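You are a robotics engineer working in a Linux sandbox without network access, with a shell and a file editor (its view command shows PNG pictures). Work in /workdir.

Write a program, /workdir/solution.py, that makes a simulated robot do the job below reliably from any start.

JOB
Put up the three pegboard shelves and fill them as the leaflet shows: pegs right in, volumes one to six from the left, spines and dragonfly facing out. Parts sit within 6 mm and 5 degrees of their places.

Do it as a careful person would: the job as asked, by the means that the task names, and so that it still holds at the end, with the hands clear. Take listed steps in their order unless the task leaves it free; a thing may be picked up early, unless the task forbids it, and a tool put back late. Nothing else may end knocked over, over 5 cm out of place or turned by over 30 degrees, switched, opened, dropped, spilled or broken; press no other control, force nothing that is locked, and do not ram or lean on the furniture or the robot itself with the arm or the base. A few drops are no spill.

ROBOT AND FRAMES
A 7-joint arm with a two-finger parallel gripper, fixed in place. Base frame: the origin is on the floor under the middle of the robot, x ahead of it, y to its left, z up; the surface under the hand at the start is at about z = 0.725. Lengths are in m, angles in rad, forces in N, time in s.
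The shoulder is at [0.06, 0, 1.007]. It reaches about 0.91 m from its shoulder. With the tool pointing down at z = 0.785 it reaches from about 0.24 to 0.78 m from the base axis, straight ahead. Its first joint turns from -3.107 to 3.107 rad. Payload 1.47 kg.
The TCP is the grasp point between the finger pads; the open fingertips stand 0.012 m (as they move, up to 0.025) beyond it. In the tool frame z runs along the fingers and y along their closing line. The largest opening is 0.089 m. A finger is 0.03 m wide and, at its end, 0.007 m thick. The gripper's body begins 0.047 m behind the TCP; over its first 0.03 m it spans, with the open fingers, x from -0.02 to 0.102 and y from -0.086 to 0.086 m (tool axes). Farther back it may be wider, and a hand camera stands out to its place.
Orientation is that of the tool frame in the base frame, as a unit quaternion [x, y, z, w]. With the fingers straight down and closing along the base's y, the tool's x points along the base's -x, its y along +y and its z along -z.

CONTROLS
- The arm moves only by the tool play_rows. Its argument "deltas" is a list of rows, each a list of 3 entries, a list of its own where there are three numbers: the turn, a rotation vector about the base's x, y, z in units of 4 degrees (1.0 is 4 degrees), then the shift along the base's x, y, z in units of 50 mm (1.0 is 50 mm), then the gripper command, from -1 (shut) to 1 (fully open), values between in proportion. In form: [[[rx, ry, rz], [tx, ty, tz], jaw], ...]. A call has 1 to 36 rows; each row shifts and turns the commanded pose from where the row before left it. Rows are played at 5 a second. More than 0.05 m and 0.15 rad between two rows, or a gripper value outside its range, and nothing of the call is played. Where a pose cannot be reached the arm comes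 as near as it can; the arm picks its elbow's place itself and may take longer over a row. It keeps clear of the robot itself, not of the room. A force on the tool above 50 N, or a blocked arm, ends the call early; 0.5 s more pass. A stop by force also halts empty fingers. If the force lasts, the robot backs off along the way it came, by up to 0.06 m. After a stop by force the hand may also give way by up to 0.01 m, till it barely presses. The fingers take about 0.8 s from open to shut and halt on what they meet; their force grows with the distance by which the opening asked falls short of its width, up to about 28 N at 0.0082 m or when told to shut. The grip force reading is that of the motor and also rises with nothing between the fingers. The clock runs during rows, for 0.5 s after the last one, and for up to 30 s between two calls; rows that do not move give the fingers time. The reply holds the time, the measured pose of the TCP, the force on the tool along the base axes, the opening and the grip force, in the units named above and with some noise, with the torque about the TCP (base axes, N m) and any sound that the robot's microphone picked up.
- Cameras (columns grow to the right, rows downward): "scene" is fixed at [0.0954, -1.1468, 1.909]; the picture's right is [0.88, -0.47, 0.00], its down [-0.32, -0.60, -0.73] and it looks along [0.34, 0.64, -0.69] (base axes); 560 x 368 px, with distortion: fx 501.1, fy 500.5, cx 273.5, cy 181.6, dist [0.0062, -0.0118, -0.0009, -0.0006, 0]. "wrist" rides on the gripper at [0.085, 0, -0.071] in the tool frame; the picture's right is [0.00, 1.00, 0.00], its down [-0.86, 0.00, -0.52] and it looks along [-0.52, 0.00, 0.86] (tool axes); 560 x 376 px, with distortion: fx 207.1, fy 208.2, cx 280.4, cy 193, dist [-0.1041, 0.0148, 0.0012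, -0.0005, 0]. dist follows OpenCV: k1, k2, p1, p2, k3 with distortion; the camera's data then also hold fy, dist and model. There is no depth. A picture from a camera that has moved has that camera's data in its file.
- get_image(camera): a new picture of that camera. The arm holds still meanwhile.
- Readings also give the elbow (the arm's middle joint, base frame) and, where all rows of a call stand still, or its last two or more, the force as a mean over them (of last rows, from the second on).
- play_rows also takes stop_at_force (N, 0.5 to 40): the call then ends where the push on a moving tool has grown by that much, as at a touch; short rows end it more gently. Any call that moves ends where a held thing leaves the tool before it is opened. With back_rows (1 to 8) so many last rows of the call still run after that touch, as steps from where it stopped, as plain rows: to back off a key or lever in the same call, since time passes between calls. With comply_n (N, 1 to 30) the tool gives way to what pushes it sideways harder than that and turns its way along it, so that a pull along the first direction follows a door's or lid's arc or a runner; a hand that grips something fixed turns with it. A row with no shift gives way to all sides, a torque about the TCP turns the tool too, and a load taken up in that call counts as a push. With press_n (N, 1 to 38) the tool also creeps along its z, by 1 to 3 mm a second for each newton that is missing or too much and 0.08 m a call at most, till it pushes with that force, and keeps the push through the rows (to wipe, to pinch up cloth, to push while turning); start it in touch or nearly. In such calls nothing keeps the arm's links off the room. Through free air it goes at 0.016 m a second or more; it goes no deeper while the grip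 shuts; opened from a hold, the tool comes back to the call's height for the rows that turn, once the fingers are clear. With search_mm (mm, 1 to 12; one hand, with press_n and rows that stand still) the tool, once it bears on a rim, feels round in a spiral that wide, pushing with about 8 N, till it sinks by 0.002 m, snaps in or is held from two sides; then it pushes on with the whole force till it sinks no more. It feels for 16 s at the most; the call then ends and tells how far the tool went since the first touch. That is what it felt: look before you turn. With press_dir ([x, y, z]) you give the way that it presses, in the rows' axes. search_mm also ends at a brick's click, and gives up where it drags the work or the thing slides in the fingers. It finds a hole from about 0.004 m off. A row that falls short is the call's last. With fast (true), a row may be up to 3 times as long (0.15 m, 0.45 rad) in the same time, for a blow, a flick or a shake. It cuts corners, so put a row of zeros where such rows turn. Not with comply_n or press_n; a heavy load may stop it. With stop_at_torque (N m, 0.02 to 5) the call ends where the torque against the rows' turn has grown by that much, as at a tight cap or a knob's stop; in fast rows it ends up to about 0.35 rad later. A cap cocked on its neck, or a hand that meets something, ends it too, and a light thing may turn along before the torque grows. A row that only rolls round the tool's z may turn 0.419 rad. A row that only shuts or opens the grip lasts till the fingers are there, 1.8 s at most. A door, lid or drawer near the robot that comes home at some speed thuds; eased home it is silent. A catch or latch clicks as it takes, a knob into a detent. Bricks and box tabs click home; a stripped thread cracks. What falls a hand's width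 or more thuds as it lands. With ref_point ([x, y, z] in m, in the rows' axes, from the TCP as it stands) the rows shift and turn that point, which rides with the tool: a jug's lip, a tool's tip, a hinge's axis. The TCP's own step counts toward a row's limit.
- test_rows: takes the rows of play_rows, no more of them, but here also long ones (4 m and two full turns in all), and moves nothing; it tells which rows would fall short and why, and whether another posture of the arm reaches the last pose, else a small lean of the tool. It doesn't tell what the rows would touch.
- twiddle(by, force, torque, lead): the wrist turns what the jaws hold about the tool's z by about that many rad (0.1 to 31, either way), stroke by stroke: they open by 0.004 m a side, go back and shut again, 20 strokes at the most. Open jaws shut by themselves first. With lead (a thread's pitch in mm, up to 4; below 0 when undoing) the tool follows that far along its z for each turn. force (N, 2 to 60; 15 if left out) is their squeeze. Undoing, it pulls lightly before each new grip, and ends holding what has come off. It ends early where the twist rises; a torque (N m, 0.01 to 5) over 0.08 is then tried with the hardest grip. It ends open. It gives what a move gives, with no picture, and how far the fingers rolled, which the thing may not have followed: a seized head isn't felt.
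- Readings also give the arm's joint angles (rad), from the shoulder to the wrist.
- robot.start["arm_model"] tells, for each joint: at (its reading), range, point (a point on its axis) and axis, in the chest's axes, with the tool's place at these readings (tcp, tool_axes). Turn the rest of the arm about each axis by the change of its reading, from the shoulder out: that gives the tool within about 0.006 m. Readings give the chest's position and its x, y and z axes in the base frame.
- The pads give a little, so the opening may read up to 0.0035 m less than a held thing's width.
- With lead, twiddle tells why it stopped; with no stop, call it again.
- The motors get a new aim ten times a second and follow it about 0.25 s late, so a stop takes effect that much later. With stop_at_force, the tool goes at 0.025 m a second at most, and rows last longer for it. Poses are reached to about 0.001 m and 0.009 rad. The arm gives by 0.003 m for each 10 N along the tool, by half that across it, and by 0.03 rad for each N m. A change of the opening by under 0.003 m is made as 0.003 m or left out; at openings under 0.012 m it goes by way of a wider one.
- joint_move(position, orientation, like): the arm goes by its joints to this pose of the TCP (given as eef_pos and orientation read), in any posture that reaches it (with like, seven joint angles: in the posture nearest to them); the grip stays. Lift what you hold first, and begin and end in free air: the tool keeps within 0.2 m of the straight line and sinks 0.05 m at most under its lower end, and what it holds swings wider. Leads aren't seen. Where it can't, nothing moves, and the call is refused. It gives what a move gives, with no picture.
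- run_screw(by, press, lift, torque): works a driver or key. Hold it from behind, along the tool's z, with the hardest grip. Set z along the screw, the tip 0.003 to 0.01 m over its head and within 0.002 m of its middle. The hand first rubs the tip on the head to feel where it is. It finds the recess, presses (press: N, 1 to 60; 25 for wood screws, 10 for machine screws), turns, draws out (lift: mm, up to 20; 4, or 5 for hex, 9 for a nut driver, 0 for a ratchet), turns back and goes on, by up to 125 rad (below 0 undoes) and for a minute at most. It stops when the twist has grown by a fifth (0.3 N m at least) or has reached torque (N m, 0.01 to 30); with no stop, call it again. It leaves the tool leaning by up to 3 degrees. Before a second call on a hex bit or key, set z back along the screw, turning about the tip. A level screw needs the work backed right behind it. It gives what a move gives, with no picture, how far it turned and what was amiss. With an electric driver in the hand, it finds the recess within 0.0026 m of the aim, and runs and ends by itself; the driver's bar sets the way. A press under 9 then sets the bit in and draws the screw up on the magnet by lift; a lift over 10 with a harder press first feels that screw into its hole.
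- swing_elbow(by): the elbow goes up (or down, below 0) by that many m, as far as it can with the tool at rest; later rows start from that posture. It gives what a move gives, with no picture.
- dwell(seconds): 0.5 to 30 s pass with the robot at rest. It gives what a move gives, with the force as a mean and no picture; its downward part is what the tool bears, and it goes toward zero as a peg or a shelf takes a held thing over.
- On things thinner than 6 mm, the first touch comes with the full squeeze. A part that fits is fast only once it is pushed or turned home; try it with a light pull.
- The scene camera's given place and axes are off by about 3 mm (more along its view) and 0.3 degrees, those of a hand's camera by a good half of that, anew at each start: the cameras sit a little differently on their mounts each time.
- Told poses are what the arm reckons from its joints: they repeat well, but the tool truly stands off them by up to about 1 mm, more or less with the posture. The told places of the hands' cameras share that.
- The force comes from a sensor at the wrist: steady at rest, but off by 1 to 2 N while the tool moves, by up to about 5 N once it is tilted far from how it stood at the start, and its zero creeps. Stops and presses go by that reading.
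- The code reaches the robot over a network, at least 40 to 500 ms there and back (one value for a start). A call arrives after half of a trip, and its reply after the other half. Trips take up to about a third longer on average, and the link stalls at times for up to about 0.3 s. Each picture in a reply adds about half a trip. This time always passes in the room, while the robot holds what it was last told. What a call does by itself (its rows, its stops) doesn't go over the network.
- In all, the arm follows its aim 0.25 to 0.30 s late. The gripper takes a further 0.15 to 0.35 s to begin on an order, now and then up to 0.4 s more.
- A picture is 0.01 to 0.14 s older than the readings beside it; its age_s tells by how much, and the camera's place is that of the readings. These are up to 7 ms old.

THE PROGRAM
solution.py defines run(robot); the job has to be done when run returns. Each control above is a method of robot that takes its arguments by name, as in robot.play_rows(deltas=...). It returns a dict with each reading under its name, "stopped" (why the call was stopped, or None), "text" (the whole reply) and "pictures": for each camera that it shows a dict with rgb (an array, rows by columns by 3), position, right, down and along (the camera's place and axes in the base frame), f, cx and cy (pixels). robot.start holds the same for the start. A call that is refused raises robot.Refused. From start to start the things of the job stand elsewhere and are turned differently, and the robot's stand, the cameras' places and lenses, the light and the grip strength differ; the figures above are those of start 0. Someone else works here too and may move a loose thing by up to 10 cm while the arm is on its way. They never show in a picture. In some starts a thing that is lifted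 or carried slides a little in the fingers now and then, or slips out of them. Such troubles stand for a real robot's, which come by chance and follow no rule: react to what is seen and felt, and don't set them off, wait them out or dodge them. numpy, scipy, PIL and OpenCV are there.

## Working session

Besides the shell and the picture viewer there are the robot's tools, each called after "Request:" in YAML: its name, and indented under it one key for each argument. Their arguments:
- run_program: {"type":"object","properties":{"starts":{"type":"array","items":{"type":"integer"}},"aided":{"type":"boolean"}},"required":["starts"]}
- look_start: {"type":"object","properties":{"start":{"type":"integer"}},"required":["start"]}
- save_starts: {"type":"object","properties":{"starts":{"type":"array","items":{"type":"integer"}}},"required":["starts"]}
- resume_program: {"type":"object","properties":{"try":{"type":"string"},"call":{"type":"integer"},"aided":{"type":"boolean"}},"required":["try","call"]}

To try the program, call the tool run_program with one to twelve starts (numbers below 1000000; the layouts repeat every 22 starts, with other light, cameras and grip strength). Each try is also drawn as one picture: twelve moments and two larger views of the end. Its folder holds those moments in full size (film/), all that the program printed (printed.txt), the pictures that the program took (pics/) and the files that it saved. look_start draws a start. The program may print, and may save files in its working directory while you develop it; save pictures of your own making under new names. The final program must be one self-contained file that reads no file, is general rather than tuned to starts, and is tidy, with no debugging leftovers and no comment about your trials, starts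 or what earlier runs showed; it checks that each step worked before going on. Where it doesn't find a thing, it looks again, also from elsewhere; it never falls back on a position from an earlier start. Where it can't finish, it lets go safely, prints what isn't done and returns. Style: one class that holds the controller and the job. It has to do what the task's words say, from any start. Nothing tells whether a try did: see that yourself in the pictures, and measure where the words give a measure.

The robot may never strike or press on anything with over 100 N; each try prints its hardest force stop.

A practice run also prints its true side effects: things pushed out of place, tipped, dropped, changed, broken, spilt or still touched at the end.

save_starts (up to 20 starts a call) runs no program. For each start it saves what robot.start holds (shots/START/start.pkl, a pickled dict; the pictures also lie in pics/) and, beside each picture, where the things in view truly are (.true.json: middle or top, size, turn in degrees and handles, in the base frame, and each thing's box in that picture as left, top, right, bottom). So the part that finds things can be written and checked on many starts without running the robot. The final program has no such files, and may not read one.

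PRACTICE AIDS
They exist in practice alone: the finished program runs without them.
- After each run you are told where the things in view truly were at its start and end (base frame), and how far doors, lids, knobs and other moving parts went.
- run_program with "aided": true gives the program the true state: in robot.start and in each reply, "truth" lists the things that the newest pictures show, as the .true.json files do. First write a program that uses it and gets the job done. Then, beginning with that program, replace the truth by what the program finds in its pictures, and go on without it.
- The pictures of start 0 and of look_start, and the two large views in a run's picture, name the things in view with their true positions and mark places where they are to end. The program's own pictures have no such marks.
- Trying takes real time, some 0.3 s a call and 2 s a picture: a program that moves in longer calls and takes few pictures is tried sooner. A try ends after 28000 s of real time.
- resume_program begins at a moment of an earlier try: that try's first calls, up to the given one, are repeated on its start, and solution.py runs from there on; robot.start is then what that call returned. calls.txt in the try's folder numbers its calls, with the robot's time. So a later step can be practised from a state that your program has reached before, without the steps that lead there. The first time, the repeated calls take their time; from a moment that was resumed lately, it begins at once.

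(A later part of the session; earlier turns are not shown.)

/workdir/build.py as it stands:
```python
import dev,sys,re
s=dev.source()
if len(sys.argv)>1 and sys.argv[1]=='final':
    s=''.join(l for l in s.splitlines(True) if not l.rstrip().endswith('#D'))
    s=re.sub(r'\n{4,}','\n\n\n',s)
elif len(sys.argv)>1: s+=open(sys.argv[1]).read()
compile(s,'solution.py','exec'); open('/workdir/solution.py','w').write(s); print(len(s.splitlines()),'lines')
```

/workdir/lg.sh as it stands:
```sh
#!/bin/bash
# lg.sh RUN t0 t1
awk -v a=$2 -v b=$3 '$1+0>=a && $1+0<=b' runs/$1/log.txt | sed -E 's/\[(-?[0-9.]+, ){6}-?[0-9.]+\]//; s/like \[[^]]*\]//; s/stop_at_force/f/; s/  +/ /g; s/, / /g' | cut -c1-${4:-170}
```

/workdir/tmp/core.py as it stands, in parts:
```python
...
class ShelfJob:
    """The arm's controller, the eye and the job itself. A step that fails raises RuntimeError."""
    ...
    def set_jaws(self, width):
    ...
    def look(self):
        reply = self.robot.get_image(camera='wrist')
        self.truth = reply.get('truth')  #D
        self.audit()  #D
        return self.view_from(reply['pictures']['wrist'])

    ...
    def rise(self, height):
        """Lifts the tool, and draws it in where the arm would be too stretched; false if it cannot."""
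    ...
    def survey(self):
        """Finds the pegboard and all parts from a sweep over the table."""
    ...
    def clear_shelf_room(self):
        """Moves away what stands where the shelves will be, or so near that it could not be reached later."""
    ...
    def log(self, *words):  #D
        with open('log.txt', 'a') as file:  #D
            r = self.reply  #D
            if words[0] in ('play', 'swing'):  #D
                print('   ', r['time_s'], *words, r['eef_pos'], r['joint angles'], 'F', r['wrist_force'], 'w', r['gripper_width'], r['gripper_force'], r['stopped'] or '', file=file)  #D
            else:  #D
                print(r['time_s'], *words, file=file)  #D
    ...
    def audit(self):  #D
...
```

```bash
cd /workdir && ./lg.sh 015_start7 1262 1300 200 | sed -E 's/truth.*\[\[/[[/' | tail -n 22; echo; ./lg.sh 015_start5 150 180 200| sed -E 's/truth.*\[\[/[[/' | tail -n 16; cat mont.py
```

```text
 1264.0 swing off 0.0 [0.5299 0.2322 0.9322] F [0.1 0.0 -0.1] w 0.0 20.8 
 1265.9 play 1 {} [0.5304 0.2324 0.9319] F [0.1 0.2 -0.2] w 0.0666 0.2 
1265.9 refit right bookend [-0.1 -0.1 0. 0. 0. 1.6] 0.45 51 [0.05 0.04 0.18] truth small [1.3 0.4 0. ] yaw -2 tilt 0
 1268.3 play 4 {} [0.5325 0.2326 0.8171] F [0.2 0.3 -0.1] w 0.0669 0.1 
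 1269.4 play 1 {} [0.5307 0.2326 0.8171] F [-0.1 0.4 -0.2] w 0.0669 0.1 
1269.4 refit right bookend [0.3 0.2 0. 0. 0. 0. ] 0.52 113 [0.02 0.02 0.08] truth small [1. 0.1 0. ] yaw -2 tilt 0
 1271.3 play 1 {} [0.5322 0.2327 0.8171] F [0.1 0.1 -0.1] w 0.0666 0.1 
 1274.3 play 9 {'f': 8} [0.5315 0.2328 0.7666] F [-0.1 -0.2 -0.3] w 0.0666 0.1 
 1275.4 play 1 {} [0.5318 0.2327 0.7666] F [-0.1 0.0 -0.5] w 0.0669 0.1 
 1277.7 play 1 {} [0.5326 0.2331 0.768] F [-0.9 -0.4 2.9] w 0.0384 27.1 
 1279.1 play 2 {} [0.5326 0.2331 0.768] F [-1.0 -0.5 2.8] w 0.0384 27.4 
1279.1 grip right bookend [[-0.43837 0.0 0.89879 0.01332] [0.0 1.0 0.0 0.001] [-0.89879 0.0 -0.43837 0.0342]]
 1281.6 play 5 {} [0.5313 0.2334 0.8152] F [0.2 0.0 -3.8] w 0.0384 27.6 
 1283.4 play 4 {} [0.5317 0.2331 0.9326] F [0.5 -0.2 -3.5] w 0.0384 27.4 
1283.4 grip right bookend [[-0.43837 0.0 0.89879 0.01332] [0.0 1.0 0.0 0.001] [-0.89879 0.0 -0.43837 0.0342]]
 1286.6 swing off 0.0 [0.5577 0.2555 0.8564] F [0.2 -0.2 -3.2] w 0.0381 27.9 
 1288.4 swing off 0.07 [0.5667 0.2438 0.9055] F [0.3 0.2 -2.7] w 0.0381 27.9 
 1290.8 swing off 0.04 [0.5635 -0.0465 0.9292] F [0.6 0.3 -2.8] w 0.0381 27.9 
 1293.1 play 5 {} [0.6832 -0.0453 0.8948] F [0.5 0.2 0.3] w 0.0077 1.9 stopped in row 5: the held thing left the tool; the commanded pose is now the measured one
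1293.1 AUDIT brown pocket volume [0.767 -0.006 0.893] -90.0 2 nearest volume 6 [6. 2. 0.] 
1293.1 AUDIT small black bookend [0.772 -0.042 0.853] -85.0 88 nearest left bookend [ 11. -182. -15.] 

 155.5 play 6 {} [0.4278 -0.4794 1.0032] F [0.3 -0.2 -0.4] w 0.0352 0.0 
155.5 CHECKPOINT aside frame
155.5 aside frame set() 8.6 [ 0.285 -0.4 ] -12 False
 160.0 play 11 {} [0.7628 -0.264 0.9625] F [-0.2 -0.1 -1.3] w 0.0352 0.0 
 162.0 play 1 {} [0.7632 -0.2629 0.9617] F [-0.2 0.1 -1.0] w 0.0483 0.0 
162.0 refit frame [-0.2 0.5 0. 0. 0. 0.9] 0.52 69 [0.04 0.03 0.09] truth long [-109.5 -114.2 14. ] yaw 20 tilt 90
 163.8 play 4 {} [0.7699 -0.2648 0.8471] F [-0.2 -0.4 -0.5] w 0.0483 0.0 
163.8 refit frame [ 0.1 0.1 0. 0. 0. -0. ] 0.51 147 [0.03 0.02 0.05] truth long [-109.6 -114.3 14. ] yaw 20 tilt 90
 164.7 play 1 {} [0.7699 -0.2652 0.8474] F [-0.3 -0.4 -0.6] w 0.0483 0.0 
 167.3 play 9 {'f': 8} [0.7703 -0.2653 0.7969] F [-0.1 -0.2 -0.4] w 0.0483 0.1 
 168.1 play 1 {} [0.77 -0.2651 0.797] F [0.1 0.3 -0.8] w 0.0483 0.2 
 169.5 play 1 {} [0.7699 -0.2654 0.797] F [0.1 -0.6 -0.8] w 0.0221 27.7 
 170.5 play 2 {} [0.7699 -0.2652 0.797] F [-0.2 -0.1 -0.6] w 0.0221 28.0 
170.5 grip frame [[0.0 0.90631 -0.42262 0.01183] [1.0 -0.0 0.0 0.0] [-0.0 -0.42262 -0.90631 0.02538]]
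 172.4 play 6 {} [0.7696 -0.2655 0.8467] F [0.0 -0.2 -1.8] w 0.0221 27.8 
 173.7 play 4 {} [0.7643 -0.2631 0.9427] F [-0.1 -0.2 -0.5] w 0.0 16.0 stopped in row 4: the held thing left the tool; the commanded pose is now the measured one
"""python mont.py RUN cols t1 t2 ... [crop=x0,x1,y0,y1] [k=scale]: wrist pictures nearest to the given times"""
import sys,glob,viz,cv2,numpy as np
run='runs/'+sys.argv[1]; c=int(sys.argv[2])
fs=sorted(glob.glob(run+'/pics/*.png')); fs=[f for f in fs if '/000_' not in f]
ts=np.array([float(l.split()[1]) for l in open(run+'/calls.txt') if 'get_image' in l])[-len(fs):]
o=dict(a.split('=') for a in sys.argv[3:] if '=' in a); ims=[]
for t in [float(a) for a in sys.argv[3:] if '=' not in a]:
    f=fs[np.abs(ts-t).argmin()]; im=cv2.imread(f)[:,:,::-1].copy(); im=cv2.resize(im,(560,376))
    if 'crop' in o: x0,x1,y0,y1=map(int,o['crop'].split(',')); im=im[y0:y1,x0:x1]
    k=float(o.get('k',1)); im=cv2.resize(im,None,fx=k,fy=k,interpolation=cv2.INTER_CUBIC if k>1 else cv2.INTER_AREA)
    cv2.putText(im,f.split('/')[-1][:3]+' %d'%t,(5,15),0,0.5,(255,0,0),1); ims.append(im)
viz.save('tmp/m.png',viz.grid(ims,c))
```

```bash
cd /workdir && tail -n 32 runs/015_start8/log.txt | sed -E 's/truth.*//; s/  +/ /g; s/, / /g' | cut -c1-190
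```

```text
 818.4 play 1 {} [0.4091 0.1461 0.819] [-0.168 0.436 0.25 2.058 -2.663 -0.766 1.093] F [0.4 -0.4 -0.2] w 0.0644 0.0 
 821.3 play 9 {'stop_at_force': 8} [0.4101 0.1467 0.769] [-0.176 0.564 0.246 2.056 -2.634 -0.667 1.012] F [0.4 -0.5 -0.1] w 0.0644 0.2 
 822.5 play 1 {} [0.4103 0.1469 0.7695] [-0.173 0.553 0.244 2.065 -2.632 -0.656 1.016] F [0.4 -0.1 0.4] w 0.0644 0.1 
 823.6 play 1 {} [0.4095 0.1459 0.7678] [-0.176 0.562 0.244 2.059 -2.635 -0.663 1.007] F [0.4 -0.3 -0.3] w 0.0644 0.1 
 825.6 play 1 {} [0.4093 0.1463 0.7683] [-0.175 0.562 0.244 2.061 -2.635 -0.663 1.009] F [0.1 -0.2 -0.3] w 0.0504 28.1 
 827.0 play 2 {} [0.4094 0.1462 0.7683] [-0.175 0.56 0.244 2.061 -2.635 -0.663 1.009] F [0.1 -0.1 -0.3] w 0.0504 27.8 
827.0 grip plant 
 829.7 play 6 {} [0.41 0.1461 0.8192] [-0.14 0.44 0.215 2.054 -2.644 -0.777 1.072] F [0.3 -0.1 -1.4] w 0.0504 27.6 
 831.4 play 4 {} [0.4091 0.1464 0.9344] [-0.077 0.23 0.171 1.953 -2.681 -1.045 1.241] F [0.5 -0.3 -1.5] w 0.0504 27.6 
831.4 grip plant 
 834.6 swing like [-0.45 0.14 0.22 1.31 -1.79 -0.5 0.92] off 0.08 [0.6895 0.0241 1.3982] [-0.384 0.147 0.141 1.297 -1.784 -0.513 0.934] F [0.8 -1.9 -0.3] w 0.0504 27.6 
 836.2 swing like [-0.61 0.11 0.24 1.03 -1.4 -0.27 0.78] off 0.15 [0.6137 -0.0867 1.6256] [-0.487 0.106 0.093 1.03 -1.367 -0.284 0.771] F [0.4 -1.8 1.0] w 0.0504 27.7 
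836.2 refused [-1.14 0.57 0.14 1.18 -0.53 0.34 0.3 ] [ 0.46 -0.699 1.188]
836.2 refused [-1.34 0.64 0.46 1.15 -0.88 0.4 0.47] [ 0.466 -0.7 1.168]
836.2 refused [-0.92 0.59 -0.2 1.17 -0.16 0.35 0.1 ] [ 0.451 -0.706 1.178]
836.2 refused [-0.65 0.53 -0.38 1.11 -0.22 0.25 0.17] [ 0.546 -0.625 1.301]
836.2 refused [-1.11 0.48 0.09 1.21 -0.46 0.39 0.26] [ 0.443 -0.683 1.229]
836.2 refused [-1.35 0.53 0.44 1.2 -0.79 0.44 0.42] [ 0.451 -0.684 1.213]
836.2 refused [-0.87 0.5 -0.27 1.2 -0.15 0.41 0.09] [ 0.434 -0.69 1.215]
836.2 refused [-1.52 0.69 0.82 1.16 -1.15 0.58 0.56] [ 0.47 -0.685 1.165]
836.2 refused [-1.11 0.3 0.08 1.41 -0.44 0.37 0.25] [ 0.423 -0.643 1.251]
836.2 refused [-0.82 0.32 -0.28 1.4 -0.22 0.39 0.12] [ 0.421 -0.647 1.241]
836.2 refused [-1.4 0.34 0.43 1.4 -0.67 0.4 0.39] [ 0.426 -0.646 1.24 ]
836.2 refused [-0.56 0.43 -0.64 1.38 0.06 0.46 -0.04] [ 0.41 -0.66 1.196]
836.2 refused [-1.11 0.48 0.09 1.01 -0.46 0.59 0.25] [ 0.419 -0.681 1.302]
836.2 refused [-1.3 0.53 0.45 0.99 -0.74 0.63 0.37] [ 0.438 -0.676 1.293]
836.2 refused [-0.91 0.5 -0.27 1. -0.18 0.61 0.14] [ 0.4 -0.691 1.289]
836.2 refused [-0.75 0.59 -0.62 0.98 0.12 0.68 0.03] [ 0.37 -0.71 1.254]
836.2 refused [-1.12 0.24 0.09 1.29 -0.44 0.55 0.25] [ 0.395 -0.628 1.323]
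836.2 refused [-0.84 0.25 -0.26 1.29 -0.29 0.55 0.16] [ 0.391 -0.631 1.315]
836.2 refused [-1.41 0.27 0.45 1.29 -0.6 0.56 0.33] [ 0.401 -0.63 1.316]
836.2 refused [-0.58 0.33 -0.61 1.28 -0.09 0.59 0.06] [ 0.382 -0.644 1.286]
```

```bash
cd /workdir && python mont.py 015_start5 2 170.5 174 k=0.8 && cp tmp/m.png tmp/m1.png && python mont.py 015_start7 2 1283.4 1293.5 k=0.8 && python -c "
import cv2,numpy as np
cv2.imwrite('tmp/m.png',np.vstack([cv2.imread('tmp/m1.png'),cv2.imread('tmp/m.png')]))"
```

```text
(no output)
```

View /workdir/tmp/m.png

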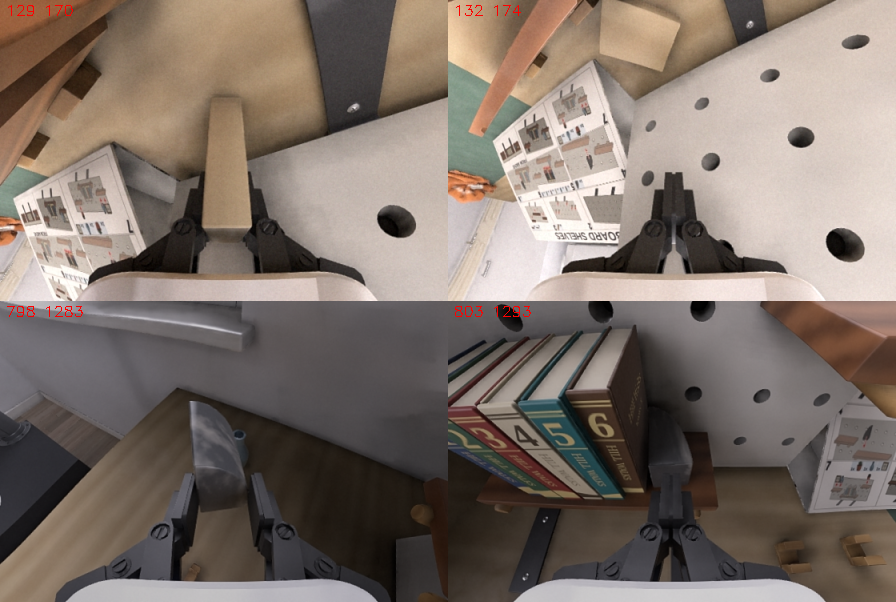

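```bash
cd /workdir
cat > tmp/exp_tr.py <<'EOF'


def run(robot):
    import traceback
    np.set_printoptions(suppress=True, linewidth=200)
    job = ShelfJob(robot)
    job.survey()
    def guarded(f, *a):
        try:
            f(*a)
            return True
        except (RuntimeError, TypeError, AttributeError) as e:
            job.log('ERROR', e, [x.name for x in traceback.extract_tb(e.__traceback__)][2:], job.T[:3, 3].round(3))
            robot.dwell(seconds=2)
            job.truth = robot.get_image(camera='scene').get('truth'); job.audit()
            job.rise(0.08); job.look()
            if job.held:
                job.log('ABORT'); raise SystemExit
            job.rise(0.08); job.look()
            job.set_jaws(0.06)
            return False
    try:
        for _ in range(3):
            def room():
                for t in job.things:
                    t.movable = t.movable and t.T is not None
                job.clear_shelf_room()
            if guarded(room):
                break
        for thing in job.things:
            if thing.name == 'peg 5':
                guarded(job.free_long_board)
            for _ in range(2):
                if not thing.placed and thing.T is not None:
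                    guarded(job.bring, thing)
        job.truth = robot.get_image(camera='scene').get('truth'); job.audit()
    except SystemExit:
        pass
EOF
python build.py tmp/exp_tr.py
```

```text
1633 lines
```

Request:
run_program:
  starts: [12,13,14,15,16,17,18,19]
  aided: true

```text
start 12: the program ran to its end; ended at 1231 s after 862 calls; force stops 0; side effects: none; picture: runs/016_start12/film.png
truly, at the start (base frame, m): oak peg middle [0.55, 0.058, 0.746], turned -90.0 degrees; oak peg middle [0.55, 0.012, 0.746], turned -90.0 degrees; short walnut board middle [0.54, -0.275, 0.783], turned 0.0 degrees; oak peg middle [0.55, -0.038, 0.746], turned -90.0 degrees; oak peg middle [0.55, -0.088, 0.746], turned -90.0 degrees; long walnut board middle [0.66, -0.38, 0.783], turned -90.0 degrees; oak peg middle [0.55, -0.138, 0.746], turned -90.0 degrees; oak peg middle [0.55, -0.192, 0.746], turned -90.0 degrees; short walnut board middle [0.54, -0.345, 0.783], turned 0.0 degrees; blue pocket volume middle [0.504, 0.175, 0.79], turned -65.0 degrees; green pocket volume middle [0.623, 0.365, 0.79], turned -95.0 degrees; red pocket volume middle [0.56, 0.106, 0.79], turned -96.0 degrees; cream pocket volume middle [0.687, 0.264, 0.79], turned -86.0 degrees; teal pocket volume middle [0.717, 0.119, 0.79], turned -87.0 degrees; brown pocket volume middle [0.522, 0.315, 0.79], turned -89.0 degrees; small black bookend middle [0.789, 0.248, 0.765], turned -15.0 degrees
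truly, at the end (base frame, m): oak peg middle [0.777, 0.229, 0.888], turned -89.0 degrees; oak peg middle [0.777, 0.15, 0.888], turned -91.0 degrees; short walnut board middle [0.762, 0.19, 0.9], turned 90.0 degrees; oak peg middle [0.777, 0.071, 0.808], turned -91.0 degrees; oak peg middle [0.777, -0.17, 0.808], turned -90.0 degrees; long walnut board middle [0.762, -0.05, 0.82], turned 90.0 degrees; oak peg middle [0.777, -0.25, 0.968], turned -90.0 degrees; oak peg middle [0.777, -0.33, 0.968], turned -90.0 degrees; short walnut board middle [0.762, -0.29, 0.98], turned 90.0 degrees; blue pocket volume middle [0.763, 0.008, 0.893], turned -90.0 degrees; green pocket volume middle [0.76, -0.014, 0.893], turned -91.0 degrees; red pocket volume middle [0.762, -0.039, 0.893], turned -90.0 degrees; cream pocket volume middle [0.76, -0.061, 0.893], turned -90.0 degrees; teal pocket volume middle [0.76, -0.084, 0.893], turned -90.0 degrees; brown pocket volume middle [0.76, -0.107, 0.893], turned -90.0 degrees; small black bookend middle [0.762, 0.04, 0.868], turned 90.0 degrees

start 13: the program ran to its end; ended at 936 s after 678 calls; force stops 0; side effects: none; picture: runs/016_start13/film.png
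truly, at the start (base frame, m): oak peg middle [0.55, 0.158, 0.746], turned -90.0 degrees; oak peg middle [0.55, 0.112, 0.746], turned -90.0 degrees; short walnut board middle [0.54, -0.175, 0.783], turned 0.0 degrees; oak peg middle [0.55, 0.062, 0.746], turned -90.0 degrees; oak peg middle [0.55, 0.012, 0.746], turned -90.0 degrees; long walnut board middle [0.66, -0.28, 0.783], turned -90.0 degrees; oak peg middle [0.55, -0.038, 0.746], turned -90.0 degrees; oak peg middle [0.55, -0.092, 0.746], turned -90.0 degrees; short walnut board middle [0.54, -0.245, 0.783], turned 0.0 degrees; blue pocket volume middle [0.611, 0.303, 0.79], turned -91.0 degrees; green pocket volume middle [0.592, 0.469, 0.79], turned -95.0 degrees; red pocket volume middle [0.661, 0.22, 0.79], turned -95.0 degrees; cream pocket volume middle [0.609, 0.36, 0.79], turned -105.0 degrees; teal pocket volume middle [0.624, 0.262, 0.79], turned -90.0 degrees; brown pocket volume middle [0.76, 0.453, 0.79], turned -97.0 degrees; small black bookend middle [0.526, 0.258, 0.765], turned -172.0 degrees
truly, at the end (base frame, m): oak peg middle [0.777, 0.33, 0.888], turned -89.0 degrees; oak peg middle [0.776, 0.249, 0.888], turned -89.0 degrees; short walnut board middle [0.54, -0.175, 0.783], turned 0.0 degrees; oak peg middle [0.777, -0.071, 0.808], turned -89.0 degrees; long walnut board middle [0.762, 0.049, 0.82], turned 90.0 degrees; oak peg middle [0.777, -0.149, 0.968], turned -91.0 degrees; oak peg middle [0.777, -0.23, 0.968], turned -89.0 degrees; short walnut board middle [0.762, -0.19, 0.98], turned 90.0 degrees; blue pocket volume middle [0.408, -0.513, 0.79], turned -146.0 degrees; green pocket volume middle [0.762, 0.084, 0.893], turned -90.0 degrees; red pocket volume middle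 [0.761, 0.061, 0.893], turned -90.0 degrees; cream pocket volume middle [0.76, 0.039, 0.893], turned -90.0 degrees; teal pocket volume middle [0.636, 0.251, 0.79], turned -114.0 degrees; brown pocket volume middle [0.759, -0.008, 0.893], turned -90.0 degrees; small black bookend middle [0.763, 0.141, 0.868], turned 89.0 degrees; small black bookend middle [0.573, 0.289, 0.739], turned 70.0 degrees

start 14: the program ran to its end; ended at 1105 s after 832 calls; force stops 1, the hardest at 58 N; side effects: bud vase is still touched; picture: runs/016_start14/film.png
truly, at the start (base frame, m): oak peg middle [0.55, 0.108, 0.746], turned -90.0 degrees; oak peg middle [0.55, 0.062, 0.746], turned -90.0 degrees; short walnut board middle [0.54, -0.225, 0.783], turned 0.0 degrees; oak peg middle [0.55, 0.012, 0.746], turned -90.0 degrees; oak peg middle [0.55, -0.038, 0.746], turned -90.0 degrees; long walnut board middle [0.66, -0.33, 0.783], turned -90.0 degrees; oak peg middle [0.55, -0.088, 0.746], turned -90.0 degrees; oak peg middle [0.55, -0.142, 0.746], turned -90.0 degrees; short walnut board middle [0.54, -0.295, 0.783], turned 0.0 degrees; blue pocket volume middle [0.544, 0.265, 0.79], turned -97.0 degrees; green pocket volume middle [0.59, 0.424, 0.79], turned -93.0 degrees; red pocket volume middle [0.647, 0.17, 0.79], turned -88.0 degrees; cream pocket volume middle [0.581, 0.312, 0.79], turned -95.0 degrees; teal pocket volume middle [0.623, 0.222, 0.79], turned -91.0 degrees; brown pocket volume middle [0.733, 0.376, 0.79], turned -124.0 degrees; small black bookend middle [0.437, 0.359, 0.765], turned 40.0 degrees
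truly, at the end (base frame, m): short walnut board middle [0.762, 0.239, 0.9], turned 90.0 degrees; oak peg middle [0.777, -0.119, 0.808], turned -91.0 degrees; long walnut board middle [0.762, 0.002, 0.82], turned 90.0 degrees; oak peg middle [0.777, -0.199, 0.968], turned -90.0 degrees; oak peg middle [0.777, -0.281, 0.968], turned -88.0 degrees; short walnut board middle [0.762, -0.24, 0.98], turned 90.0 degrees; blue pocket volume middle [0.764, 0.059, 0.893], turned -90.0 degrees; green pocket volume middle [0.637, -0.01, 0.747], turned -180.0 degrees; red pocket volume middle [0.761, 0.013, 0.893], turned -90.0 degrees; cream pocket volume middle [0.761, -0.011, 0.893], turned -90.0 degrees; teal pocket volume middle [0.761, -0.034, 0.893], turned -90.0 degrees; brown pocket volume middle [0.76, -0.057, 0.893], turned -90.0 degrees; small black bookend middle [0.37, -0.177, 0.745], turned -68.0 degrees; small black bookend middle [0.465, -0.226, 0.749], turned -10.0 degrees; dragonfly plaque middle [0.296, -0.274, 0.736], turned -86.0 degrees; blue bud vase middle [0.67, -0.09, 1.474], turned -121.0 degrees

start 15: the program ran to its end; ended at 758 s after 526 calls; force stops 0; side effects: volume is still touched; picture: runs/016_start15/film.png
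truly, at the start (base frame, m): oak peg middle [0.55, 0.058, 0.746], turned -90.0 degrees; oak peg middle [0.55, 0.012, 0.746], turned -90.0 degrees; short walnut board middle [0.54, -0.275, 0.783], turned 0.0 degrees; oak peg middle [0.55, -0.038, 0.746], turned -90.0 degrees; oak peg middle [0.55, -0.088, 0.746], turned -90.0 degrees; long walnut board middle [0.66, -0.38, 0.783], turned -90.0 degrees; oak peg middle [0.55, -0.138, 0.746], turned -90.0 degrees; oak peg middle [0.55, -0.192, 0.746], turned -90.0 degrees; short walnut board middle [0.54, -0.345, 0.783], turned 0.0 degrees; blue pocket volume middle [0.544, 0.203, 0.79], turned -85.0 degrees; green pocket volume middle [0.72, 0.396, 0.79], turned -114.0 degrees; red pocket volume middle [0.646, 0.123, 0.79], turned -92.0 degrees; cream pocket volume middle [0.733, 0.267, 0.79], turned -107.0 degrees; teal pocket volume middle [0.701, 0.209, 0.79], turned -81.0 degrees; brown pocket volume middle [0.607, 0.344, 0.79], turned -72.0 degrees; small black bookend middle [0.383, 0.243, 0.765], turned 98.0 degrees
truly, at the end (base frame, m): oak peg middle [0.55, 0.058, 0.746], turned -90.0 degrees; oak peg middle [0.55, 0.012, 0.746], turned -90.0 degrees; short walnut board middle [0.797, 0.206, 0.778], turned 89.0 degrees; long walnut board middle [0.762, -0.051, 0.82], turned 90.0 degrees; oak peg middle [0.777, -0.251, 0.968], turned -90.0 degrees; oak peg middle [0.777, -0.33, 0.968], turned -89.0 degrees; short walnut board middle [0.762, -0.292, 0.98], turned 90.0 degrees; blue pocket volume middle [0.648, 0.105, 1.251], turned -95.0 degrees; green pocket volume middle [0.72, 0.396, 0.79], turned -114.0 degrees; red pocket volume middle [0.347, -0.55, 0.79], turned -153.0 degrees; cream pocket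 volume middle [0.437, -0.492, 0.79], turned -142.0 degrees; teal pocket volume middle [0.254, -0.608, 0.79], turned -163.0 degrees; brown pocket volume middle [0.607, 0.344, 0.79], turned -72.0 degrees; small black bookend middle [0.761, 0.039, 0.868], turned 90.0 degrees; small black bookend middle [0.506, 0.32, 0.765], turned 172.0 degrees; dragonfly plaque middle [0.405, -0.332, 0.769], turned -67.0 degrees

start 16: the program ran to its end; ended at 580 s after 452 calls; force stops 0; side effects: volume is still touched; picture: runs/016_start16/film.png
truly, at the start (base frame, m): oak peg middle [0.55, 0.058, 0.746], turned -90.0 degrees; oak peg middle [0.55, 0.012, 0.746], turned -90.0 degrees; short walnut board middle [0.54, -0.275, 0.783], turned 0.0 degrees; oak peg middle [0.55, -0.038, 0.746], turned -90.0 degrees; oak peg middle [0.55, -0.088, 0.746], turned -90.0 degrees; long walnut board middle [0.66, -0.38, 0.783], turned -90.0 degrees; oak peg middle [0.55, -0.138, 0.746], turned -90.0 degrees; oak peg middle [0.55, -0.192, 0.746], turned -90.0 degrees; short walnut board middle [0.54, -0.345, 0.783], turned 0.0 degrees; blue pocket volume middle [0.632, 0.204, 0.79], turned -87.0 degrees; green pocket volume middle [0.511, 0.37, 0.79], turned -56.0 degrees; red pocket volume middle [0.707, -0.018, 0.79], turned -59.0 degrees; cream pocket volume middle [0.586, 0.252, 0.79], turned -89.0 degrees; teal pocket volume middle [0.608, 0.151, 0.79], turned -95.0 degrees; brown pocket volume middle [0.717, 0.267, 0.79], turned -102.0 degrees; small black bookend middle [0.844, 0.334, 0.765], turned 55.0 degrees
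truly, at the end (base frame, m): short walnut board middle [0.54, -0.275, 0.783], turned 0.0 degrees; oak peg middle [0.777, 0.069, 0.808], turned -90.0 degrees; oak peg middle [0.777, -0.169, 0.808], turned -91.0 degrees; long walnut board middle [0.762, -0.05, 0.82], turned 90.0 degrees; oak peg middle [0.777, -0.251, 0.968], turned -89.0 degrees; oak peg middle [0.777, -0.33, 0.968], turned -89.0 degrees; short walnut board middle [0.54, -0.345, 0.783], turned 0.0 degrees; blue pocket volume middle [0.346, -0.549, 0.79], turned -152.0 degrees; green pocket volume middle [0.511, 0.37, 0.79], turned -56.0 degrees; red pocket volume middle [0.436, -0.49, 0.79], turned -142.0 degrees; cream pocket volume middle [0.586, 0.252, 0.79], turned -89.0 degrees; teal pocket volume middle [0.257, -0.471, 1.546], turned -138.0 degrees; brown pocket volume middle [0.255, -0.607, 0.79], turned -162.0 degrees; small black bookend middle [0.464, -0.639, 0.765], turned -148.0 degrees; dragonfly plaque middle [0.546, -0.435, 0.769], turned 86.0 degrees; blue bud vase middle [0.37, 0.062, 0.773], turned -20.0 degrees

start 17: the program ran to its end; ended at 666 s after 498 calls; force stops 0; side effects: board left is still touched; picture: runs/016_start17/film.png
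truly, at the start (base frame, m): oak peg middle [0.55, 0.008, 0.746], turned -90.0 degrees; oak peg middle [0.55, -0.038, 0.746], turned -90.0 degrees; short walnut board middle [0.54, -0.325, 0.783], turned 0.0 degrees; oak peg middle [0.55, -0.088, 0.746], turned -90.0 degrees; oak peg middle [0.55, -0.138, 0.746], turned -90.0 degrees; long walnut board middle [0.66, -0.43, 0.783], turned -90.0 degrees; oak peg middle [0.55, -0.188, 0.746], turned -90.0 degrees; oak peg middle [0.55, -0.242, 0.746], turned -90.0 degrees; short walnut board middle [0.54, -0.395, 0.783], turned 0.0 degrees; blue pocket volume middle [0.701, 0.16, 0.79], turned -96.0 degrees; green pocket volume middle [0.587, 0.345, 0.79], turned -112.0 degrees; red pocket volume middle [0.649, 0.069, 0.79], turned -89.0 degrees; cream pocket volume middle [0.661, 0.216, 0.79], turned -83.0 degrees; teal pocket volume middle [0.643, 0.114, 0.79], turned -87.0 degrees; brown pocket volume middle [0.702, 0.298, 0.79], turned -95.0 degrees; small black bookend middle [0.496, 0.184, 0.765], turned -169.0 degrees
truly, at the end (base frame, m): oak peg middle [0.777, 0.181, 0.888], turned -90.0 degrees; oak peg middle [0.777, 0.101, 0.888], turned -91.0 degrees; short walnut board middle [0.486, -0.288, 1.143], turned 0.0 degrees; oak peg middle [0.777, 0.021, 0.808], turned -91.0 degrees; oak peg middle [0.777, -0.22, 0.808], turned -90.0 degrees; long walnut board middle [0.762, -0.099, 0.82], turned 90.0 degrees; oak peg middle [0.777, -0.3, 0.968], turned -90.0 degrees; oak peg middle [0.777, -0.38, 0.968], turned -89.0 degrees; short walnut board middle [0.54, -0.395, 0.783], turned 0.0 degrees; blue pocket volume middle [0.526, -0.539, 0.79], turned -139.0 degrees; green pocket volume middle [0.587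, 0.345, 0.79], turned -112.0 degrees; red pocket volume middle [0.254, -0.63, 0.79], turned -163.0 degrees; cream pocket volume middle [0.375, -0.72, 0.79], turned -156.0 degrees; teal pocket volume middle [0.404, -0.568, 0.79], turned -149.0 degrees; brown pocket volume middle [0.702, 0.298, 0.79], turned -95.0 degrees; small black bookend middle [0.496, 0.184, 0.765], turned -169.0 degrees

start 18: the program ran to its end; ended at 686 s after 490 calls; force stops 1, the hardest at 54 N; side effects: volume is still touched; picture: runs/016_start18/film.png
truly, at the start (base frame, m): oak peg middle [0.55, 0.058, 0.746], turned -90.0 degrees; oak peg middle [0.55, 0.012, 0.746], turned -90.0 degrees; short walnut board middle [0.54, -0.275, 0.783], turned 0.0 degrees; oak peg middle [0.55, -0.038, 0.746], turned -90.0 degrees; oak peg middle [0.55, -0.088, 0.746], turned -90.0 degrees; long walnut board middle [0.66, -0.38, 0.783], turned -90.0 degrees; oak peg middle [0.55, -0.138, 0.746], turned -90.0 degrees; oak peg middle [0.55, -0.192, 0.746], turned -90.0 degrees; short walnut board middle [0.54, -0.345, 0.783], turned 0.0 degrees; blue pocket volume middle [0.629, 0.218, 0.79], turned -92.0 degrees; green pocket volume middle [0.674, 0.379, 0.79], turned -99.0 degrees; red pocket volume middle [0.626, 0.103, 0.79], turned -94.0 degrees; cream pocket volume middle [0.558, 0.275, 0.79], turned -97.0 degrees; teal pocket volume middle [0.611, 0.15, 0.79], turned -91.0 degrees; brown pocket volume middle [0.698, 0.283, 0.79], turned -100.0 degrees; small black bookend middle [0.384, 0.207, 0.765], turned 83.0 degrees
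truly, at the end (base frame, m): oak peg middle [0.777, 0.231, 0.888], turned -90.0 degrees; oak peg middle [0.777, 0.15, 0.888], turned -90.0 degrees; short walnut board middle [0.54, -0.275, 0.783], turned 0.0 degrees; long walnut board middle [0.762, -0.049, 0.82], turned 90.0 degrees; oak peg middle [0.777, -0.25, 0.968], turned -90.0 degrees; oak peg middle [0.777, -0.331, 0.968], turned -89.0 degrees; short walnut board middle [0.54, -0.345, 0.783], turned 0.0 degrees; blue pocket volume middle [0.414, -0.616, 0.77], turned -153.0 degrees; green pocket volume middle [0.674, 0.379, 0.79], turned -99.0 degrees; red pocket volume middle [0.342, -0.552, 0.79], turned -156.0 degrees; cream pocket volume middle [0.558, 0.275, 0.79], turned -97.0 degrees; teal pocket volume middle [0.645, -0.426, 1.34], turned -139.0 degrees; brown pocket volume middle [0.256, -0.609, 0.79], turned -162.0 degrees; small black bookend middle [0.384, 0.207, 0.765], turned 83.0 degrees; small black bookend middle [0.517, 0.358, 0.765], turned 100.0 degrees; dragonfly plaque middle [0.47, -0.482, 0.769], turned -62.0 degrees

start 19: the program ran to its end; ended at 673 s after 504 calls; force stops 0; side effects: board left is still touched; picture: runs/016_start19/film.png
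truly, at the start (base frame, m): oak peg middle [0.55, 0.108, 0.746], turned -90.0 degrees; oak peg middle [0.55, 0.062, 0.746], turned -90.0 degrees; short walnut board middle [0.54, -0.225, 0.783], turned 0.0 degrees; oak peg middle [0.55, 0.012, 0.746], turned -90.0 degrees; oak peg middle [0.55, -0.038, 0.746], turned -90.0 degrees; long walnut board middle [0.66, -0.33, 0.783], turned -90.0 degrees; oak peg middle [0.55, -0.088, 0.746], turned -90.0 degrees; oak peg middle [0.55, -0.142, 0.746], turned -90.0 degrees; short walnut board middle [0.54, -0.295, 0.783], turned 0.0 degrees; blue pocket volume middle [0.653, 0.267, 0.79], turned -86.0 degrees; green pocket volume middle [0.608, 0.432, 0.79], turned -62.0 degrees; red pocket volume middle [0.745, 0.165, 0.79], turned -106.0 degrees; cream pocket volume middle [0.547, 0.303, 0.79], turned -57.0 degrees; teal pocket volume middle [0.63, 0.213, 0.79], turned -99.0 degrees; brown pocket volume middle [0.72, 0.382, 0.79], turned -100.0 degrees; small black bookend middle [0.747, 0.255, 0.765], turned 16.0 degrees
truly, at the end (base frame, m): oak peg middle [0.777, 0.281, 0.888], turned -90.0 degrees; oak peg middle [0.777, 0.201, 0.888], turned -91.0 degrees; short walnut board middle [0.595, -0.164, 1.191], turned -141.0 degrees; oak peg middle [0.777, 0.121, 0.808], turned -91.0 degrees; oak peg middle [0.777, -0.119, 0.808], turned -90.0 degrees; long walnut board middle [0.762, 0.001, 0.82], turned 90.0 degrees; oak peg middle [0.777, -0.2, 0.968], turned -90.0 degrees; oak peg middle [0.777, -0.279, 0.968], turned -90.0 degrees; short walnut board middle [0.54, -0.295, 0.783], turned 0.0 degrees; blue pocket volume middle [0.255, -0.591, 0.79], turned -162.0 degrees; green pocket volume middle [0.608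, 0.432, 0.79], turned -62.0 degrees; red pocket volume middle [0.556, -0.589, 0.79], turned -140.0 degrees; cream pocket volume middle [0.547, 0.303, 0.79], turned -57.0 degrees; teal pocket volume middle [0.436, -0.681, 0.79], turned -151.0 degrees; brown pocket volume middle [0.375, -0.528, 0.79], turned -149.0 degrees; small black bookend middle [0.465, -0.467, 0.765], turned 41.0 degrees
```

```bash
cd /workdir; for s in 12 13 14 15 16 17 18 19; do echo == $s $(grep -c '^[0-9.]* found' runs/016_start$s/log.txt) found $(grep -c 'released' runs/016_start$s/log.txt) released; grep -E 'AUDIT|ERROR|ABORT' runs/016_start$s/log.txt | sed -E "s/pocket volume/vol/; s/small black //; s/walnut //; s/, / /g; s/  +/ /g; s/'//g; s/nearest/~/" | cut -c1-135 | head -n 16; done
```

```text
== 12 20 found 28 released
323.6 AUDIT red vol [0.562 0.108 0.79] -99.0 0 ~ volume 3 [12. -1. 0.] 
335.9 AUDIT red vol [0.562 0.108 0.955] -99.0 0 ~ volume 3 [ 9. -1. 0.] HELD
341.4 AUDIT red vol [0.532 -0.466 0.84] -135.0 0 ~ volume 3 [ 7. -7. 0.] HELD
355.5 AUDIT red vol [0.532 -0.466 0.79] -135.0 0 ~ volume 3 [ 7. -6. 0.] 
== 13 20 found 16 released
104.6 ERROR the volume 1 cannot be set aside [clear_shelf_room set_aside clear_way set_aside clear_way set_aside] [ 0.413 -0.521 1.005]
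115.6 ERROR the volume 1 cannot be set aside [clear_shelf_room set_aside clear_way set_aside clear_way set_aside] [ 0.393 -0.491 1.157]
125.3 ERROR the volume 1 cannot be set aside [clear_shelf_room set_aside clear_way set_aside clear_way set_aside] [ 0.336 -0.406 1.273]
470.4 ERROR the volume 5 cannot be set aside [clear_way set_aside clear_way set_aside] [0.663 0.069 0.819]
481.1 ERROR the volume 5 cannot be set aside [clear_way set_aside clear_way set_aside] [0.663 0.069 0.979]
561.7 AUDIT bookend [0.764 0.14 0.89] 90.0 3 ~ left bookend [ 0. 1. -4.] HELD
569.1 ERROR the volume 1 cannot be set aside [clear_way set_aside clear_way set_aside] [0.651 0.139 0.941]
580.2 ERROR the volume 1 cannot be set aside [clear_way set_aside clear_way set_aside] [0.651 0.139 1.101]
616.3 AUDIT green vol [0.761 0.078 0.917] -90.0 2 ~ volume 2 [-3. 0. -2.] HELD
739.2 AUDIT teal vol [0.629 0.252 0.79] -111.0 0 ~ volume 5 [ 4. -10. 0.] 
767.0 ERROR the volume 5 is not where it was [pick_up] [0.583 0.262 1.001]
805.8 AUDIT brown vol [0.761 -0.015 0.913] -90.0 2 ~ volume 6 [-2. -0. -5.] HELD
835.0 AUDIT teal vol [0.636 0.251 0.79] -113.0 0 ~ volume 2 [-127. 167. -103.] 
835.0 ERROR the right bookend slipped out of the fingers [pick_up carry check_load] [0.345 0.221 0.932]
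842.4 ERROR the plant cannot be set aside [set_aside] [0.344 0.22 1.02 ]
848.9 AUDIT bookend [0.573 0.289 0.739] 70.0 107 ~ left bookend [-190. 149. -129.] 
== 14 20 found 23 released
122.0 AUDIT brown vol [0.723 0.368 0.949] -100.0 13 ~ volume 6 [ 2. -1. -5.] HELD
127.9 AUDIT brown vol [0.258 -0.59 0.832] -162.0 4 ~ volume 6 [ -1. -1. -10.] HELD
419.5 AUDIT long board [0.657 -0.327 0.917] -90.0 96 ~ long board [ 2. -1. -25.] HELD
424.6 AUDIT long board [0.526 -0.589 0.801] -52.0 91 ~ long board [ -2. 0. -26.] HELD
554.3 AUDIT long board [0.743 0.006 0.844] 91.0 2 ~ long board [ 0. 4. -1.] HELD
563.2 AUDIT long board [0.76 0.002 0.82] 90.0 2 ~ long board [-6. 1. 0.] 
716.7 AUDIT bookend [0.37 -0.177 0.745] -68.0 90 ~ right bookend [ 23. 232. -20.] 
716.7 ERROR the left bookend slipped out of the fingers [set_aside put_down go_to_start go_by_joints check_load] [ 0.526 -0.134 1.12 ]
716.7 AUDIT dragonfly plaque [0.296 -0.274 0.736] -86.0 90 ~ frame [-81. 2. -33.] 
814.4 AUDIT green vol [0.728 0.028 0.912] -90.0 5 ~ volume 2 [-2. -2. -5.] HELD
821.1 AUDIT green vol [0.626 0.035 0.783] -90.0 78 ~ volume 2 [-104. -2. -110.] 
834.9 AUDIT green vol [0.637 -0.01 0.747] -180.0 80 ~ volume 2 [-126. -47. -146.] 
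937.9 AUDIT teal vol [0.495 -0.621 0.952] -144.0 3 ~ volume 5 [-3. 0. -3.] HELD
943.1 AUDIT teal vol [0.728 -0.041 0.915] -90.0 1 ~ volume 5 [-3. -1. -3.] HELD
1021.4 AUDIT bookend [0.345 -0.409 0.765] -146.0 0 ~ right bookend [-6. -3. 0.] HELD
1024.6 AUDIT bookend [0.345 -0.41 0.929] -146.0 0 ~ right bookend [-6. -4. 0.] HELD
== 15 20 found 12 released
208.9 ERROR the plant is not where it was [clear_way set_aside pick_up] [0.428 0.061 0.819]
234.1 ERROR the fingers met something at the peg 1 [pick_up] [0.533 0.059 0.913]
255.1 ERROR the fingers met something at the peg 2 [pick_up] [0.533 0.012 0.911]
278.2 ERROR the fingers met something at the peg 2 [pick_up] [0.533 0.012 0.913]
405.8 AUDIT long board [0.656 -0.379 0.943] -90.0 95 ~ long board [-0. -2. 3.] HELD
606.1 AUDIT short board [0.797 0.206 0.778] 89.0 100 ~ left board [ 36. 16. -122.] 
747.3 ERROR the arm found no way there [put_down go_to_start] [0.591 0.114 1.184]
757.4 ABORT
== 16 20 found 12 released
574.0 ERROR the arm found no way there [clear_way set_aside put_down go_to_start] [ 0.282 -0.491 1.519]
580.0 ABORT
== 17 20 found 14 released
622.8 AUDIT long board [0.747 -0.099 0.845] 90.0 2 ~ long board [ 5. -1. 1.] HELD
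654.5 AUDIT short board [0.541 -0.326 0.919] 0.0 89 ~ left board [ -0. -2. -24.] HELD
660.2 ERROR the arm found no way there [put_down go_to_start] [ 0.541 -0.324 1.161]
660.2 AUDIT short board [0.542 -0.325 1.099] 0.0 89 ~ left board [ 0. -1. -24.] HELD
665.3 AUDIT short board [0.486 -0.288 1.143] 0.0 89 ~ left board [ 0. -1. -25.] HELD
665.3 ABORT
== 18 20 found 11 released
109.9 AUDIT blue vol [0.412 -0.616 0.77] -151.0 90 ~ volume 3 [-213. -720. -20.] 
109.9 ERROR the volume 1 slipped out of the fingers [clear_shelf_room set_aside put_down go_to_start check_load] [ 0.342 -0.539 1.003]
227.1 ERROR the plant slipped out of the fingers [clear_shelf_room set_aside put_down lower check_load] [ 0.466 -0.647 0.842]
227.1 AUDIT blue vol [0.416 -0.614 0.77] -150.0 90 ~ volume 3 [ 69. -65. -20.] 
406.7 AUDIT oak peg [0.721 0.07 0.807] -90.0 89 ~ peg 3 [ 1. -2. -3.] HELD
634.5 AUDIT long board [0.579 -0.568 0.938] -78.0 96 ~ long board [-1. 2. -4.] HELD
643.2 AUDIT long board [0.748 -0.049 0.846] 87.0 1 ~ long board [ 6. -0. -0.] HELD
673.0 AUDIT teal vol [0.603 0.149 0.932] -91.0 1 ~ volume 5 [ -7. -2. -23.] HELD
675.6 ERROR the arm found no way there [clear_way set_aside put_down go_to_start] [ 0.597 -0.366 1.262]
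675.6 AUDIT teal vol [0.646 -0.425 1.259] -139.0 64 ~ volume 5 [ 8. -18. -17.] HELD
685.5 AUDIT teal vol [0.645 -0.426 1.34] -139.0 64 ~ volume 5 [ 7. -18. -17.] HELD
685.5 AUDIT little jade plant [0.5 -0.559 0.749] -164.0 82 ~ frame [ 30. -79. -20.] 
685.5 ABORT
== 19 20 found 14 released
178.0 AUDIT bookend [0.747 0.258 0.766] 29.0 2 ~ left bookend [0. 4. 1.] HELD
188.8 AUDIT bookend [0.465 -0.467 0.816] 40.0 3 ~ left bookend [-0. 4. 2.] HELD
668.5 ERROR the arm found no way there [put_down go_to_start] [ 0.572 -0.141 1.131]
673.1 ABORT
```

```bash
cd /workdir && f(){ echo "-- $1"; ./lg.sh 016_start$1 $2 $3 150 | sed -E 's/\[\[.*//; s/AUDIT.*//; s/stopped in row/STOP/; s/; the commanded.*//' | grep -v -E '^[0-9.]+ *$|refused' | uniq; }; f 18 100 110; f 18 214 228; f 18 666 676; f 14 703 717; f 14 413 420; f 17 648 655; f 13 828 835
```

```text
-- 18
 100.9 play 2 {} [0.6277 0.219 0.8394] F [-0.5 0.2 0.2] w 0.022 22.3 
100.9 grip volume 1 truth blue [ 1.6 -1. 0. ] yaw 0 tilt 0 
 103.1 play 6 {} [0.6269 0.2185 0.8897] F [0.1 0.4 -1.8] w 0.022 22.2 
 104.7 play 4 {} [0.6169 0.2149 1.006] F [-0.1 0.2 -1.2] w 0.022 21.1 
104.7 grip volume 1 truth blue [ 1. -0.8 0.2] yaw 0 tilt 6 
 109.9 play 21 {} [0.3421 -0.5394 1.0033] F [0.5 0.0 0.3] w 0.0 17.5 STOP 21: the held thing left the tool
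109.9 ERROR the volume 1 slipped out of the fingers ['clear_shelf_room' 'set_aside' 'put_down' 'go_to_start' 'check_load'] [ 0.342 -0.539 1.003]
-- 18
 214.8 play 5 {} [0.7473 0.2174 0.8184] F [0.4 0.0 -1.4] w 0.0504 21.7 
 216.5 play 4 {} [0.7353 0.2126 0.9317] F [0.2 0.3 -1.0] w 0.0504 21.6 
216.5 grip plant truth teal [-128.1 -58.5 -138. ] yaw -31 tilt 0 
 222.9 play 23 {} [0.4657 -0.6333 0.9354] F [0.2 0.0 -1.2] w 0.0504 21.4 
 224.3 play 4 {} [0.4647 -0.6374 0.8413] F [-2.8 6.9 22.0] w 0.0508 22.1 
224.3 grip plant truth blue [-54.4 23.9 -66.1] yaw -4 tilt 91 
 226.0 play 5 {} [0.464 -0.6469 0.8378] F [0.3 -0.4 -1.2] w 0.058 0.3 STOP 4: the force on the tool passed its limit at 54 N (the readings a
 227.1 play 12 {'f': 5} [0.4656 -0.6467 0.8422] F [0.4 -0.3 -0.2] w 0.0 18.0 STOP 2: the force on the tool changed by as much as was asked; 
227.1 ERROR the plant slipped out of the fingers ['clear_shelf_room' 'set_aside' 'put_down' 'lower' 'check_load'] [ 0.466 -0.647 0.842]
-- 18
 666.7 play 1 {} [0.5707 0.1514 0.8357] F [-0.2 0.0 -0.4] w 0.0376 0.1 
 668.2 play 1 {} [0.5708 0.1513 0.8358] F [0.1 0.4 0.0] w 0.022 22.1 
 669.3 play 2 {} [0.5707 0.1514 0.8358] F [-0.3 0.7 0.4] w 0.022 21.7 
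669.3 grip volume 5 truth teal [-0.2 -1.1 -0. ] yaw 0 tilt 0 
 671.5 play 6 {} [0.5715 0.1513 0.886] F [0.0 0.4 -1.7] w 0.022 22.1 
 673.0 play 4 {} [0.5709 0.1512 1.0004] F [-0.1 -0.3 -1.7] w 0.022 21.9 
673.0 grip volume 5 truth teal [ -7.4 -1.5 -22.6] yaw 0 tilt 1 
 675.6 swing off 0.05 [0.5971 -0.3655 1.2621] F [0.0 0.0 -1.7] w 0.022 22.3 
675.6 ERROR the arm found no way there ['clear_way' 'set_aside' 'put_down' 'go_to_start'] [ 0.597 -0.366 1.262]
-- 14
 703.5 play 1 {} [0.4257 0.3522 0.8185] F [-0.7 1.0 0.2] w 0.0764 0.1 
 706.1 play 9 {'f': 8} [0.4264 0.3527 0.7678] F [-0.8 1.2 0.3] w 0.0764 0.0 
 706.9 play 1 {} [0.4264 0.3528 0.7682] F [-0.5 1.2 0.2] w 0.0764 0.2 
 709.1 play 1 {} [0.4263 0.3527 0.7688] F [0.4 -0.5 1.2] w 0.0481 27.7 
 710.1 play 2 {} [0.4263 0.3527 0.7688] F [0.2 -0.5 0.9] w 0.0481 28.0 
710.1 grip left bookend truth small [ 2.7 -0.2 -0. ] yaw 0 tilt 1 
 712.0 play 5 {} [0.4266 0.353 0.8175] F [-0.5 1.2 -2.9] w 0.0481 27.3 
 713.5 play 4 {} [0.4264 0.3527 0.9344] F [-0.6 1.2 -2.9] w 0.0481 27.8 
713.5 grip left bookend truth small [ 2.7 -0.3 -0.5] yaw 0 tilt 0 
 716.7 swing off 0.04 [0.5263 -0.1341 1.12] F [-0.3 1.5 -0.5] w 0.0132 2.2 the held thing left the tool
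716.7 ERROR the left bookend slipped out of the fingers ['set_aside' 'put_down' 'go_to_start' 'go_by_joints' 'check_load'] [ 0.526 -0.134 1.12 ]
-- 14
 413.7 play 1 {} [0.6595 -0.3285 0.8225] F [0.1 0.2 -0.5] w 0.0319 0.1 
 415.1 play 1 {} [0.6599 -0.3283 0.8223] F [1.5 1.4 -0.5] w 0.016 27.8 
 416.1 play 2 {} [0.6598 -0.3287 0.8223] F [1.9 1.5 -0.2] w 0.016 28.2 
416.1 grip long board truth long [-0.9 -1.3 0.5] yaw 38 tilt 91 
 417.9 play 5 {} [0.6593 -0.329 0.8718] F [0.7 0.3 -3.4] w 0.016 28.2 
 419.5 play 4 {} [0.6521 -0.3241 0.9809] F [0.4 0.1 -3.2] w 0.016 27.9 
419.5 grip long board truth long [ 1.5 -0.9 -25.3] yaw 30 tilt 96 
-- 17
 648.6 play 1 {} [0.5407 -0.3235 0.8223] F [0.4 -0.6 -0.1] w 0.0316 0.0 
 650.1 play 1 {} [0.5404 -0.3234 0.8222] F [0.4 -0.9 0.3] w 0.016 22.8 
 651.1 play 2 {} [0.5404 -0.3233 0.8222] F [0.4 -1.1 0.1] w 0.016 22.8 
651.1 grip left board truth short [-0.8 -0.7 0.5] yaw 0 tilt 89 
 652.9 play 5 {} [0.5408 -0.3233 0.8716] F [0.6 -0.4 -2.1] w 0.016 23.0 
 654.5 play 4 {} [0.5407 -0.3243 0.9819] F [0.9 -0.8 -1.7] w 0.016 23.4 
654.5 grip left board truth short [ -0.3 -1.5 -24.2] yaw -45 tilt 89 
-- 13
 829.8 play 1 {} [0.3447 0.2196 0.7668] F [-0.3 0.8 -0.2] w 0.0391 26.8 
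 830.9 play 2 {} [0.3447 0.2196 0.7668] F [-0.3 0.8 -0.2] w 0.0391 26.8 
830.9 grip right bookend truth teal [251.4 47.7 25. ] yaw 4 tilt 0 
 833.0 play 6 {} [0.3445 0.221 0.8177] F [0.1 1.0 -3.5] w 0.0391 27.2 
 835.0 play 4 {} [0.3448 0.2206 0.9325] F [0.0 1.0 -0.4] w 0.0275 1.5 STOP 4: the held thing left the tool
835.0 ERROR the right bookend slipped out of the fingers ['pick_up' 'carry' 'check_load'] [0.345 0.221 0.932]
```

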